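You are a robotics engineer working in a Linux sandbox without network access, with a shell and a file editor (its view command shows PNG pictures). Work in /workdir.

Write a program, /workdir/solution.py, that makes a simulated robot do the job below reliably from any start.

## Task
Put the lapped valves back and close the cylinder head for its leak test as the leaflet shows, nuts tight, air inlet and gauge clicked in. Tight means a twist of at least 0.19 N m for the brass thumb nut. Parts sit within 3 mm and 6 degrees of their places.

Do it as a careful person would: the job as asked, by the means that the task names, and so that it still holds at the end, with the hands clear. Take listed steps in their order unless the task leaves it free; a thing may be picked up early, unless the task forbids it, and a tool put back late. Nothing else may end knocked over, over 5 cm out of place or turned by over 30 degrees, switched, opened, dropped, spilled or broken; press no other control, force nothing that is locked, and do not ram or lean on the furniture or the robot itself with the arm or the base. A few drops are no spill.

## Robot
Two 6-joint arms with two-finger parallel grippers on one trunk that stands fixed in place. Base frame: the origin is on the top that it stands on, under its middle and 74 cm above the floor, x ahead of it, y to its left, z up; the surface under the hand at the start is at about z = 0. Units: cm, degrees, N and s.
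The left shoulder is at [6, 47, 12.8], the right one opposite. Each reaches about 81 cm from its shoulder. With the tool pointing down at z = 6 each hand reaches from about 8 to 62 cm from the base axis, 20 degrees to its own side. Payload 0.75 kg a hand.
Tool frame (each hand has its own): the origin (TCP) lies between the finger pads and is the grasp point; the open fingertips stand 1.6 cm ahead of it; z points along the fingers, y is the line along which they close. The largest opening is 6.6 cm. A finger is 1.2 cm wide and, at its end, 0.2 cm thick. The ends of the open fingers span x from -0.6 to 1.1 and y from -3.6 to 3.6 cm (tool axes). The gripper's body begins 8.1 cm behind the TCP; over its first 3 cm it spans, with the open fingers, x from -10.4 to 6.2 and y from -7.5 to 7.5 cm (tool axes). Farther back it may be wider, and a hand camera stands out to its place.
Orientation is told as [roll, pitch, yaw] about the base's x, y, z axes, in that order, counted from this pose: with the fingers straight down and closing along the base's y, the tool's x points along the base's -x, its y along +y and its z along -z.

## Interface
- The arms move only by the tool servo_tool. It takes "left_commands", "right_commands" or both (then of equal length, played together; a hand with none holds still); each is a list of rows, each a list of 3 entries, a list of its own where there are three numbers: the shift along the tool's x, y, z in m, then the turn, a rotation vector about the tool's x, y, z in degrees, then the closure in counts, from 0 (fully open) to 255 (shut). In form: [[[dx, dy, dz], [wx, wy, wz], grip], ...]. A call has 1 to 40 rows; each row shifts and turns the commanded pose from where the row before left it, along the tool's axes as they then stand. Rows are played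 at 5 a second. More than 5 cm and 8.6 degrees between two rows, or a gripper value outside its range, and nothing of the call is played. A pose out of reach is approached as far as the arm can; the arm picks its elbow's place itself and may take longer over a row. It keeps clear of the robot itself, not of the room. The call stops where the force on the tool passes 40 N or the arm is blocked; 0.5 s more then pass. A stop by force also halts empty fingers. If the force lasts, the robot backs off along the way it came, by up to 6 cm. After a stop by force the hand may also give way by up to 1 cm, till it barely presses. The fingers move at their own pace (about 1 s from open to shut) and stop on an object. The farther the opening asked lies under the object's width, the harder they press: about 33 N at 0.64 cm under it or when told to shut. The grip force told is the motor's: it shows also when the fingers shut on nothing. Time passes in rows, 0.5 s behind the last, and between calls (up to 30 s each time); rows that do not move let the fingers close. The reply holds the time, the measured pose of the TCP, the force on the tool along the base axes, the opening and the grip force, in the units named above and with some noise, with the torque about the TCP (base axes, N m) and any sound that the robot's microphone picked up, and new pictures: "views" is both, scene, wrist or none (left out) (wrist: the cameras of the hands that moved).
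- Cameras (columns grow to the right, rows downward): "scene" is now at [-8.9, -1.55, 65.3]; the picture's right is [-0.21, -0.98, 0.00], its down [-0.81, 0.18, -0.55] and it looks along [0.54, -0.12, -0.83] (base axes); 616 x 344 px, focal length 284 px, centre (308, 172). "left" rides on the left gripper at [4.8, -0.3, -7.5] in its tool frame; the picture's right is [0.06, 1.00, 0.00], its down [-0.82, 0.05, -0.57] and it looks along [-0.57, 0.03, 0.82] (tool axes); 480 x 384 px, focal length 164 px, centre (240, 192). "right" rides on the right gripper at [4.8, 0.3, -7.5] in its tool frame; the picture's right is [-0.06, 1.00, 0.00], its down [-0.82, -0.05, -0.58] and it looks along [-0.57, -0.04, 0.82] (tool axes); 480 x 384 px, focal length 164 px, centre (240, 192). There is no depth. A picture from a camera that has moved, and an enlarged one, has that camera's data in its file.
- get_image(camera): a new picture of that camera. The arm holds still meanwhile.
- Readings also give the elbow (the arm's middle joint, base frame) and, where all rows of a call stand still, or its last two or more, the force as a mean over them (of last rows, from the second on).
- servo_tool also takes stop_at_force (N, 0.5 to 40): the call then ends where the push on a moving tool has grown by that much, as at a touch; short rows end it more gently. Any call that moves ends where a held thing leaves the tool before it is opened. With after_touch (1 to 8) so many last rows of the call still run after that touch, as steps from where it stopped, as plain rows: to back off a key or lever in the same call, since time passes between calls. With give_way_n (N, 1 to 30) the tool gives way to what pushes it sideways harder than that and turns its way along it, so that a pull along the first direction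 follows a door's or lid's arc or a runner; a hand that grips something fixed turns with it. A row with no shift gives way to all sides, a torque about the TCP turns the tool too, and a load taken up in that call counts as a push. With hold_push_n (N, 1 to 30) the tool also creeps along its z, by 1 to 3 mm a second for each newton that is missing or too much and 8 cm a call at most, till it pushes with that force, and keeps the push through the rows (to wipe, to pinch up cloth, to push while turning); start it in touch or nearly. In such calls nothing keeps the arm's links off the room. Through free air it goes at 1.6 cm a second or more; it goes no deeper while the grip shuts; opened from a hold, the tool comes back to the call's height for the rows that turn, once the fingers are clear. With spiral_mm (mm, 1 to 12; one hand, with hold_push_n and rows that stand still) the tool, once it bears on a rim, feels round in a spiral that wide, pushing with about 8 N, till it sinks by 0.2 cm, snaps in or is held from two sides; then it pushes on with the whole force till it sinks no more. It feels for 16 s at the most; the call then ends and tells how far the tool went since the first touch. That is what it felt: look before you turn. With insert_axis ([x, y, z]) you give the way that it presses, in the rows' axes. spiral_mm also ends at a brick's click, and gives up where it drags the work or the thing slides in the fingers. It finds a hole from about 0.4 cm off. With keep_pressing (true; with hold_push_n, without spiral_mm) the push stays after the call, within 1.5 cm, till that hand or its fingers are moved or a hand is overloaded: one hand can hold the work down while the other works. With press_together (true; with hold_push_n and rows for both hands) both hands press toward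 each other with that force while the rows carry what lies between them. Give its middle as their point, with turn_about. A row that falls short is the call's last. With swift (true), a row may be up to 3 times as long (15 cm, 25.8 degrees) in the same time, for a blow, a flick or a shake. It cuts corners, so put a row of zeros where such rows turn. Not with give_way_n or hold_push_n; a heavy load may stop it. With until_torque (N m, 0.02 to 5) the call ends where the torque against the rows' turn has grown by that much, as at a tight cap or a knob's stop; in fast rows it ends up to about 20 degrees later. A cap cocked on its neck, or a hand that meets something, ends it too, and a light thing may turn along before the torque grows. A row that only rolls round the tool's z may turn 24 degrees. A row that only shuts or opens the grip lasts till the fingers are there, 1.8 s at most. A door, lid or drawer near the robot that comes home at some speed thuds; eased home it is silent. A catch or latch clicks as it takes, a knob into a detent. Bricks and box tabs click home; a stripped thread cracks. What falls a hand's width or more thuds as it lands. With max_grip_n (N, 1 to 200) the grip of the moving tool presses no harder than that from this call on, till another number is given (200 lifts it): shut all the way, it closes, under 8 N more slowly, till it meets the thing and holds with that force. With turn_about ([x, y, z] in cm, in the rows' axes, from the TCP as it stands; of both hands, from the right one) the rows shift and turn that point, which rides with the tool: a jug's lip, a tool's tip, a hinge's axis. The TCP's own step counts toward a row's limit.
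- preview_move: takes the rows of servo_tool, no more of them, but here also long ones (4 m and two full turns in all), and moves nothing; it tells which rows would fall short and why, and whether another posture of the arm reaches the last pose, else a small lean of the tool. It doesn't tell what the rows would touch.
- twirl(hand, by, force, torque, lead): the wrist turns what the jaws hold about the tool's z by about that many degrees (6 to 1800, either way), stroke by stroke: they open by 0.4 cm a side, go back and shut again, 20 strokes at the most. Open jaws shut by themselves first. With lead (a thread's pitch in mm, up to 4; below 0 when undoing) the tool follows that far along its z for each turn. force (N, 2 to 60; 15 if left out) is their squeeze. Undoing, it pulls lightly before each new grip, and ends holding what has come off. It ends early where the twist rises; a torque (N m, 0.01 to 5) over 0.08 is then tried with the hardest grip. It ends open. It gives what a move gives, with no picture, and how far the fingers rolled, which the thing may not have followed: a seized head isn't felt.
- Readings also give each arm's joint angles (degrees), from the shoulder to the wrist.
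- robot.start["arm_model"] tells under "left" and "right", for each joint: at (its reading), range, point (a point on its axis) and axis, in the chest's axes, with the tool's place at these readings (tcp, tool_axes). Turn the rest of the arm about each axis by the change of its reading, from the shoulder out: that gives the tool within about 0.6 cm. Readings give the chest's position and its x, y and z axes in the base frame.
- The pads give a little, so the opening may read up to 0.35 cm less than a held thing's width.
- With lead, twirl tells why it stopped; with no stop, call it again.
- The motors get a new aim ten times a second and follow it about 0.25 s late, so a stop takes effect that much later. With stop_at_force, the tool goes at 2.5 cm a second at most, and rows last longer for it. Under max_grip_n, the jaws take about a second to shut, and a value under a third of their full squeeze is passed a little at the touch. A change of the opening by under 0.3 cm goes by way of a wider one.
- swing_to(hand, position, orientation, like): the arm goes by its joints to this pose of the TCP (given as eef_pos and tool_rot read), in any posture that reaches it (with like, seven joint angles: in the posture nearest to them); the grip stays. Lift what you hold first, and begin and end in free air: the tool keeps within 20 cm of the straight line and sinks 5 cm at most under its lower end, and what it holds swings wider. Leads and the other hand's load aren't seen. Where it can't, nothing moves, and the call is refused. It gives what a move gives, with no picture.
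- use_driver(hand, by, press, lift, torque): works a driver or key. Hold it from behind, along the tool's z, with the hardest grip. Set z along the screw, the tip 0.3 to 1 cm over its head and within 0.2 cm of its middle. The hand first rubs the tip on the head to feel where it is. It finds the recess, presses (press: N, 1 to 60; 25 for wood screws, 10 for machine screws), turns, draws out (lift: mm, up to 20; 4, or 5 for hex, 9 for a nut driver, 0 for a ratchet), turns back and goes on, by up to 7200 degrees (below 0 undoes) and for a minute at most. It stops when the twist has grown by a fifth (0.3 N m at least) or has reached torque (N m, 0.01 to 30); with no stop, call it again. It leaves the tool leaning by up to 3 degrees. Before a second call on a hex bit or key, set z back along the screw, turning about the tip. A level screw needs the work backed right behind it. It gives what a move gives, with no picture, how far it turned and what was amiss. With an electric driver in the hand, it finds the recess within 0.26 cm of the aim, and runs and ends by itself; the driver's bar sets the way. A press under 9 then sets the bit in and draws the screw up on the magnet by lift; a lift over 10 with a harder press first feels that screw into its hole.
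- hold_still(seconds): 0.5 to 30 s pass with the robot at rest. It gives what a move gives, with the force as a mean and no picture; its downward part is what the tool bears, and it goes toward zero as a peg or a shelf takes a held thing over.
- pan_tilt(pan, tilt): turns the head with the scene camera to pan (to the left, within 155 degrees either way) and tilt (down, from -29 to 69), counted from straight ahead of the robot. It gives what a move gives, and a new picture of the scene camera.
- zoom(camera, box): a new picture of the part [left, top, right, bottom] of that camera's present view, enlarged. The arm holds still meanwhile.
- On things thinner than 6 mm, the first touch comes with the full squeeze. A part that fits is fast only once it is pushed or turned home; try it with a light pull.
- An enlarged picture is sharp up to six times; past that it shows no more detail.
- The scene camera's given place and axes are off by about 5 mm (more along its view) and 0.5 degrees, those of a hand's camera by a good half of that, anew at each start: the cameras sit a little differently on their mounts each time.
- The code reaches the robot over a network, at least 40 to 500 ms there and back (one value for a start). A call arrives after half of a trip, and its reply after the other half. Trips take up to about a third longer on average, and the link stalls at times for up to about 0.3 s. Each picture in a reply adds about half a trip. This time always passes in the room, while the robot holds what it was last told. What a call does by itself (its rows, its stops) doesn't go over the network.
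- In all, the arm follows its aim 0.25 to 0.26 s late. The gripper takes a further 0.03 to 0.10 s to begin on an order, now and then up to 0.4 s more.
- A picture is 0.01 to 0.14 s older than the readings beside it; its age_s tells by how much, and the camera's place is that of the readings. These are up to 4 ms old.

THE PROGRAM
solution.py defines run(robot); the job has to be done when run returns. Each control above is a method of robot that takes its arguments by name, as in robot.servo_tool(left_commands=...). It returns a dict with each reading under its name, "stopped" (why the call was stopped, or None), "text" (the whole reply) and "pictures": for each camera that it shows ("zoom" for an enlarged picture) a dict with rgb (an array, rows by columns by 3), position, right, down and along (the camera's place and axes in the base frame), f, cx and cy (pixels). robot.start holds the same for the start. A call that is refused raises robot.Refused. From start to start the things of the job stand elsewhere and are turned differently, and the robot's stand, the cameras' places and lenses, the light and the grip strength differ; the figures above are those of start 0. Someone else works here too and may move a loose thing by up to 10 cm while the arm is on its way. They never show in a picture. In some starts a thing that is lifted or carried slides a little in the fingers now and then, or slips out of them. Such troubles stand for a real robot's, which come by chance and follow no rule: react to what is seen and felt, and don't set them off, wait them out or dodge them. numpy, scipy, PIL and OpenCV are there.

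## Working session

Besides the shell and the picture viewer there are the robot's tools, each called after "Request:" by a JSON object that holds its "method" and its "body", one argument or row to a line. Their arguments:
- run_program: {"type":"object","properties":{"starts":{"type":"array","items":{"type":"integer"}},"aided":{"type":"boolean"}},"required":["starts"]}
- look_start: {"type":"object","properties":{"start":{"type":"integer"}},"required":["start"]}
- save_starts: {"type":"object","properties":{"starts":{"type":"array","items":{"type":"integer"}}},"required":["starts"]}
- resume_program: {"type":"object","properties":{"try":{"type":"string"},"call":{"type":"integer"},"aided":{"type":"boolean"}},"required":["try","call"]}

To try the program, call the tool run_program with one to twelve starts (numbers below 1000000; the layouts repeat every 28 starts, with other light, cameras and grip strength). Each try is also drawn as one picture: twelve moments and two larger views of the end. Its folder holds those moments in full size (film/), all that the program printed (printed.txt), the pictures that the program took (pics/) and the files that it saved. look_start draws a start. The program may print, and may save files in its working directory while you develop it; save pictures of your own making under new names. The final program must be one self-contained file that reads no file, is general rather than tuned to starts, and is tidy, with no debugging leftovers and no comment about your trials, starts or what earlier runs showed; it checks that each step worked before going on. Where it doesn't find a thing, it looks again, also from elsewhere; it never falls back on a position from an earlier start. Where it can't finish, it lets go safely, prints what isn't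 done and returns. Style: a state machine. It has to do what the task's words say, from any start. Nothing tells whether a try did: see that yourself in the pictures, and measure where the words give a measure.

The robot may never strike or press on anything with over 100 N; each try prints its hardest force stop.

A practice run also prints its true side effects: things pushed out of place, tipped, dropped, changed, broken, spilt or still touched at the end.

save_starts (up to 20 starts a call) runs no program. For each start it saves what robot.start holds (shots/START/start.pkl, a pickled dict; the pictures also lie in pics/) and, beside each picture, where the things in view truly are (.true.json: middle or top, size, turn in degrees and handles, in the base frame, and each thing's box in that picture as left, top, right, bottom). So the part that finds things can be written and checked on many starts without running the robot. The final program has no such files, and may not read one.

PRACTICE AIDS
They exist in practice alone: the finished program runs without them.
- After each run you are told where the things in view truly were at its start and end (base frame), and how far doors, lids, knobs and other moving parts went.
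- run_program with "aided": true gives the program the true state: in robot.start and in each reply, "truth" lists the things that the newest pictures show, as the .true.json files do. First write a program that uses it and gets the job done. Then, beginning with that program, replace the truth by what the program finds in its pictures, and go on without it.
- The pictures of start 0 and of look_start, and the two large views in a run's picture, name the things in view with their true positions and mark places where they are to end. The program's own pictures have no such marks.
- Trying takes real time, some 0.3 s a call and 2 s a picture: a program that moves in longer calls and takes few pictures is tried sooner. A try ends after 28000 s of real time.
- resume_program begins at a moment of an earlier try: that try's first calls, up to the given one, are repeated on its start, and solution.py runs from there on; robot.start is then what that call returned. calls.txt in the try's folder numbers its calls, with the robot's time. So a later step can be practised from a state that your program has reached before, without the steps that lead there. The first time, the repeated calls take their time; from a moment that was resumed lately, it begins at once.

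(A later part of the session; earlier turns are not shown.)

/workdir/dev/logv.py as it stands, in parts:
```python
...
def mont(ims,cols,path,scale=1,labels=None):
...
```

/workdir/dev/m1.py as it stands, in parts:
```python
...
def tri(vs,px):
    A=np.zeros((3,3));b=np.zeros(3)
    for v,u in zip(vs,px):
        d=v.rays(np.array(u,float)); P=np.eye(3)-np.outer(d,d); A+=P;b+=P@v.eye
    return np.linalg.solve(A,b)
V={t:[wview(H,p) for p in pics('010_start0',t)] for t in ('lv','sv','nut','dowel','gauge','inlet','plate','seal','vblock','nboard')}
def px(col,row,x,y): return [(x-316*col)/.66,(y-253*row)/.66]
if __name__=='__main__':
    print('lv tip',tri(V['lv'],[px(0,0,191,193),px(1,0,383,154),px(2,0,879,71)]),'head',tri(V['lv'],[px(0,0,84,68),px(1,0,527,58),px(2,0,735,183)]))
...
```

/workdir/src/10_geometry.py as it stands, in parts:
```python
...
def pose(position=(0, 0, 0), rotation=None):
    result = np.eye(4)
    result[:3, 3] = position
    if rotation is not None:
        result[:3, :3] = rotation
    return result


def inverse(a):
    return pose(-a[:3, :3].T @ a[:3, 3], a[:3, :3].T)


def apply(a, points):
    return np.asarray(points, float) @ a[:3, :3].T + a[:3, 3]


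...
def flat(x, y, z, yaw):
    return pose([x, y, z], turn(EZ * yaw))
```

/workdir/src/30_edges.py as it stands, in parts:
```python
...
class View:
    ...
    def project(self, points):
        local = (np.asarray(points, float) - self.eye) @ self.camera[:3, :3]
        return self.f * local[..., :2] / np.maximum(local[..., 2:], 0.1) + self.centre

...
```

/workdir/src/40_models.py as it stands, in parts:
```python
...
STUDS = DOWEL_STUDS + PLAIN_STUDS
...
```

View /workdir/v/a.png

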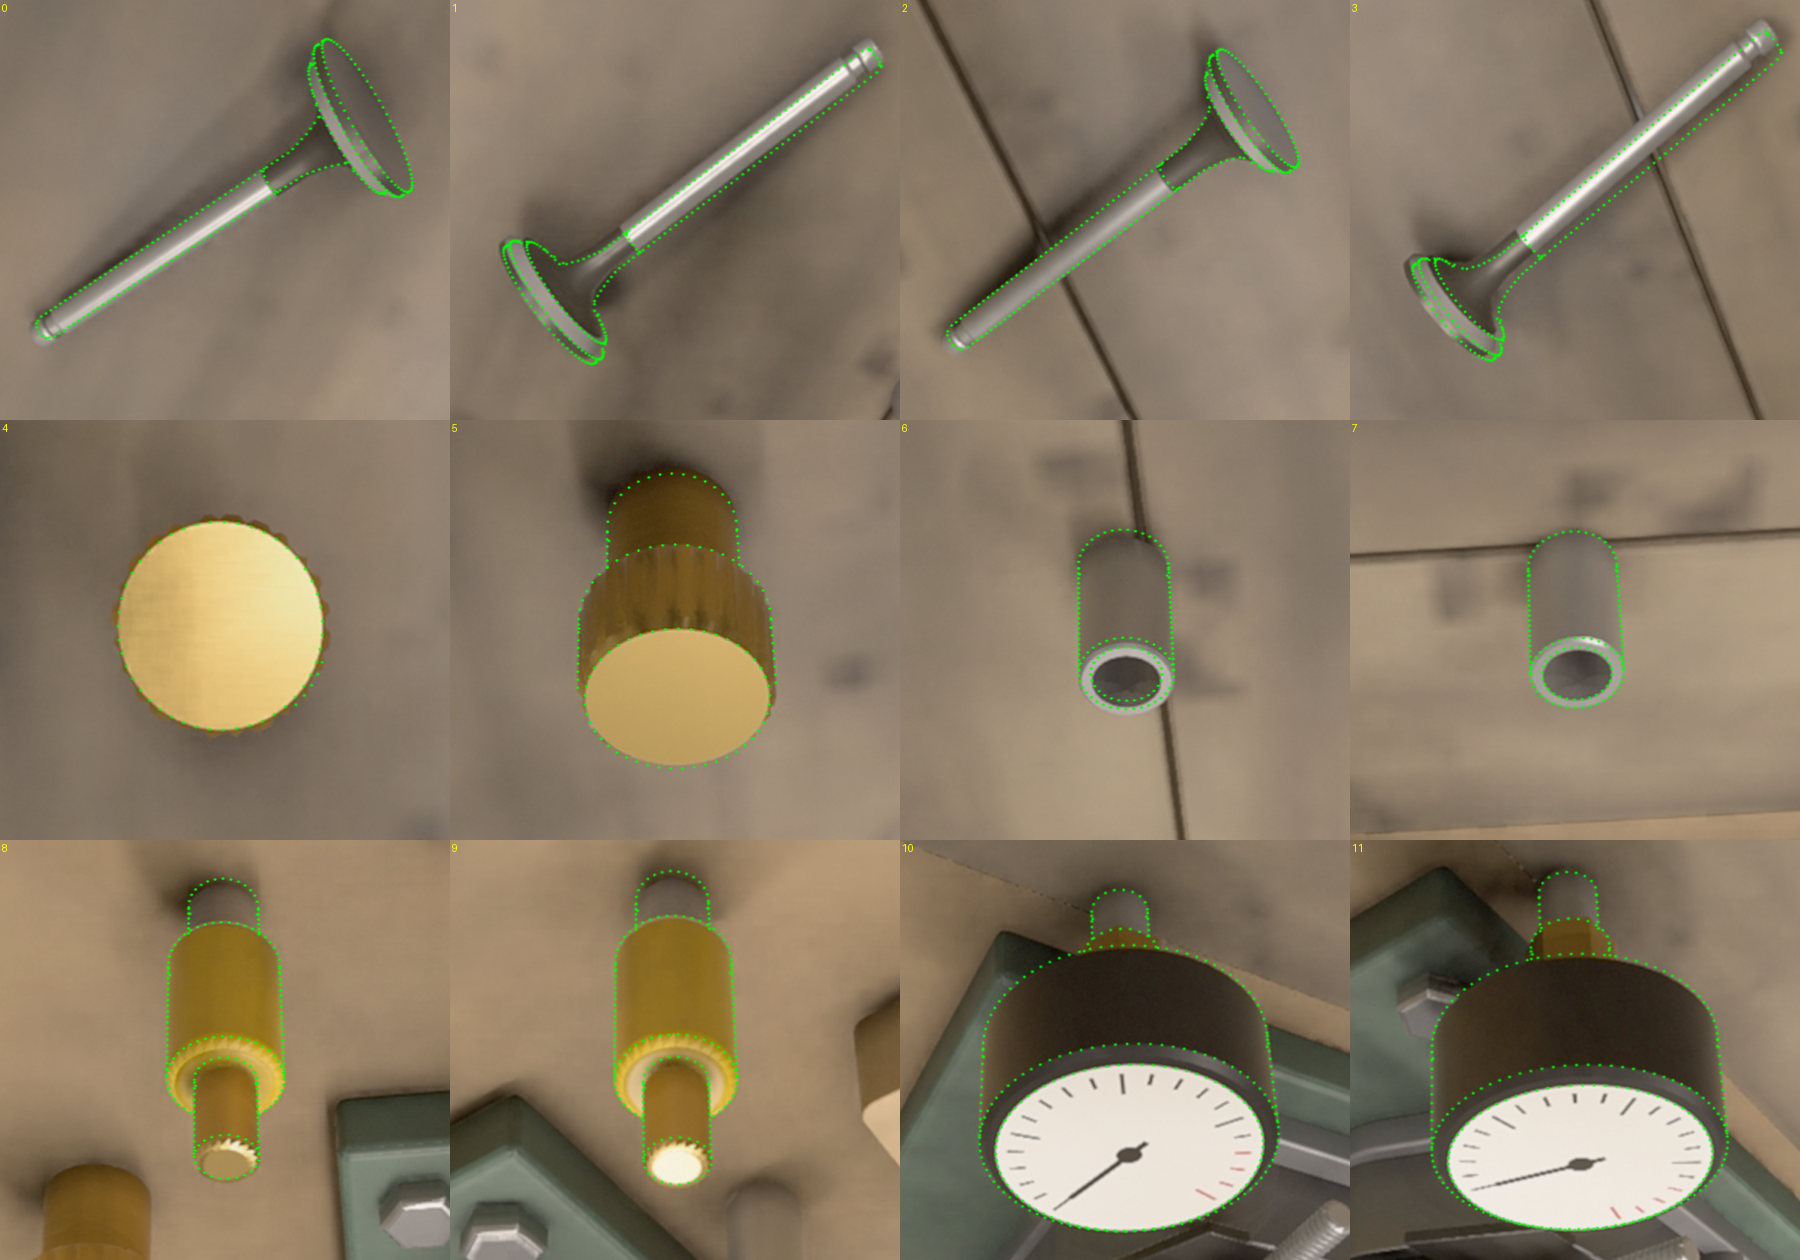

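```bash
cd /workdir/dev && cat > m3.py <<'E'
from m1 import *
def vortho(v,T,z,x0,x1,y0,y1,res):
    """model frame T: x right, y up"""
    xs=np.arange(x0,x1,1/res); ys=np.arange(y1,y0,-1/res)
    X=np.stack(np.broadcast_arrays(xs[None,:],ys[:,None],z),-1)
    u=v.project(apply(T,X)).astype(np.float32)
    m=cv2.remap(v.rgb,u[...,0],u[...,1],cv2.INTER_CUBIC); m=(255*(m/255.)**.7).astype(np.uint8)
    for x in np.arange(np.ceil(x0),x1):
        cv2.putText(m,'%g'%x,(int((x-x0)*res),12),0,.4,(0,255,0),1)
        for y in np.arange(np.ceil(y0),y1): cv2.drawMarker(m,(int((x-x0)*res),int((y1-y)*res)),(0,255,255),cv2.MARKER_CROSS,4,1)
    for y in np.arange(np.ceil(y0),y1): cv2.putText(m,'%g'%y,(0,int((y1-y)*res)),0,.4,(0,255,0),1)
    return m
def p2(col,row,x,y): return [(x-432*col)/.9,(y-345*row)/.9]
if __name__=='__main__':
    P=V['plate']
    A=tri(P[:3],[p2(0,0,327,174),p2(1,0,636,264),p2(2,0,960,176)])
    C=tri(P,[p2(0,0,139,161),p2(1,0,647,86),p2(2,0,1148,156),p2(3,0,1492,229)])
    B=tri(P,[p2(0,0,220,251),p2(1,0,544,174),p2(2,0,1044,57),p2(3,0,1606,173)])
    D=tri(P,[p2(0,0,242,70),p2(1,0,728,190),p2(2,0,1066,245),p2(3,0,1420,123)])
    p1=tri(P,[p2(0,0,273,154),p2(1,0,666,231),p2(2,0,1023,210),p2(3,0,1492,111)])
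    q1=tri(P,[p2(0,0,210,202),p2(1,0,616,176),p2(2,0,1072,151),p2(3,0,1534,184)])
    print(A,B,C,D,p1,q1); print([np.linalg.norm(a-b).round(2) for a,b in((A,B),(A,D),(A,C),(B,D),(B,C),(C,D))])
    S=np.array(STUDS); print([np.linalg.norm(S[a]-S[b]).round(2) for a,b in((0,2),(0,3),(0,1),(2,3),(2,1),(1,3))])
    R,_=Rotation.align_vectors(np.array([A,C,B,D])-np.mean([A,B,C,D],0),np.c_[S-S.mean(0),np.zeros(4)])
    T=pose(np.mean([A,B,C,D],0)-R.apply([*S.mean(0),1.2]),R.as_matrix()); print(T,apply(inverse(T),[p1,q1]))
    pickle.dump(T,open('plate.pkl','wb'))
    mont([vortho(P[2],T,1.2,-5.5,6,-5.5,8,55),vortho(P[2],T,2.8,-5.5,6,-5.5,8,55),vortho(V['seal'][0],flat(38.2,9.1,1.3,-10),.3,-6,6,-6.5,7,55)],3,'/workdir/v/a.png')
E
python3 m3.py
```

```text
[ 45.63 -30.97   1.13] [ 49.51 -36.25   1.21] [ 44.46 -39.77   1.17] [ 40.83 -34.93   1.21] [ 43.91 -33.73   2.78] [ 46.   -36.54   2.77]
[np.float64(6.55), np.float64(6.22), np.float64(8.88), np.float64(8.78), np.float64(6.16), np.float64(6.05)]
[np.float64(6.55), np.float64(6.14), np.float64(8.82), np.float64(8.75), np.float64(6.14), np.float64(6.03)]
[[ -0.8    0.6    0.    45.15]
 [ -0.6   -0.8    0.   -35.04]
 [  0.     0.     1.    -0.02]
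 [  0.     0.     0.     1.  ]] [[ 0.22 -1.78  2.81]
 [ 0.23  1.73  2.79]]
```

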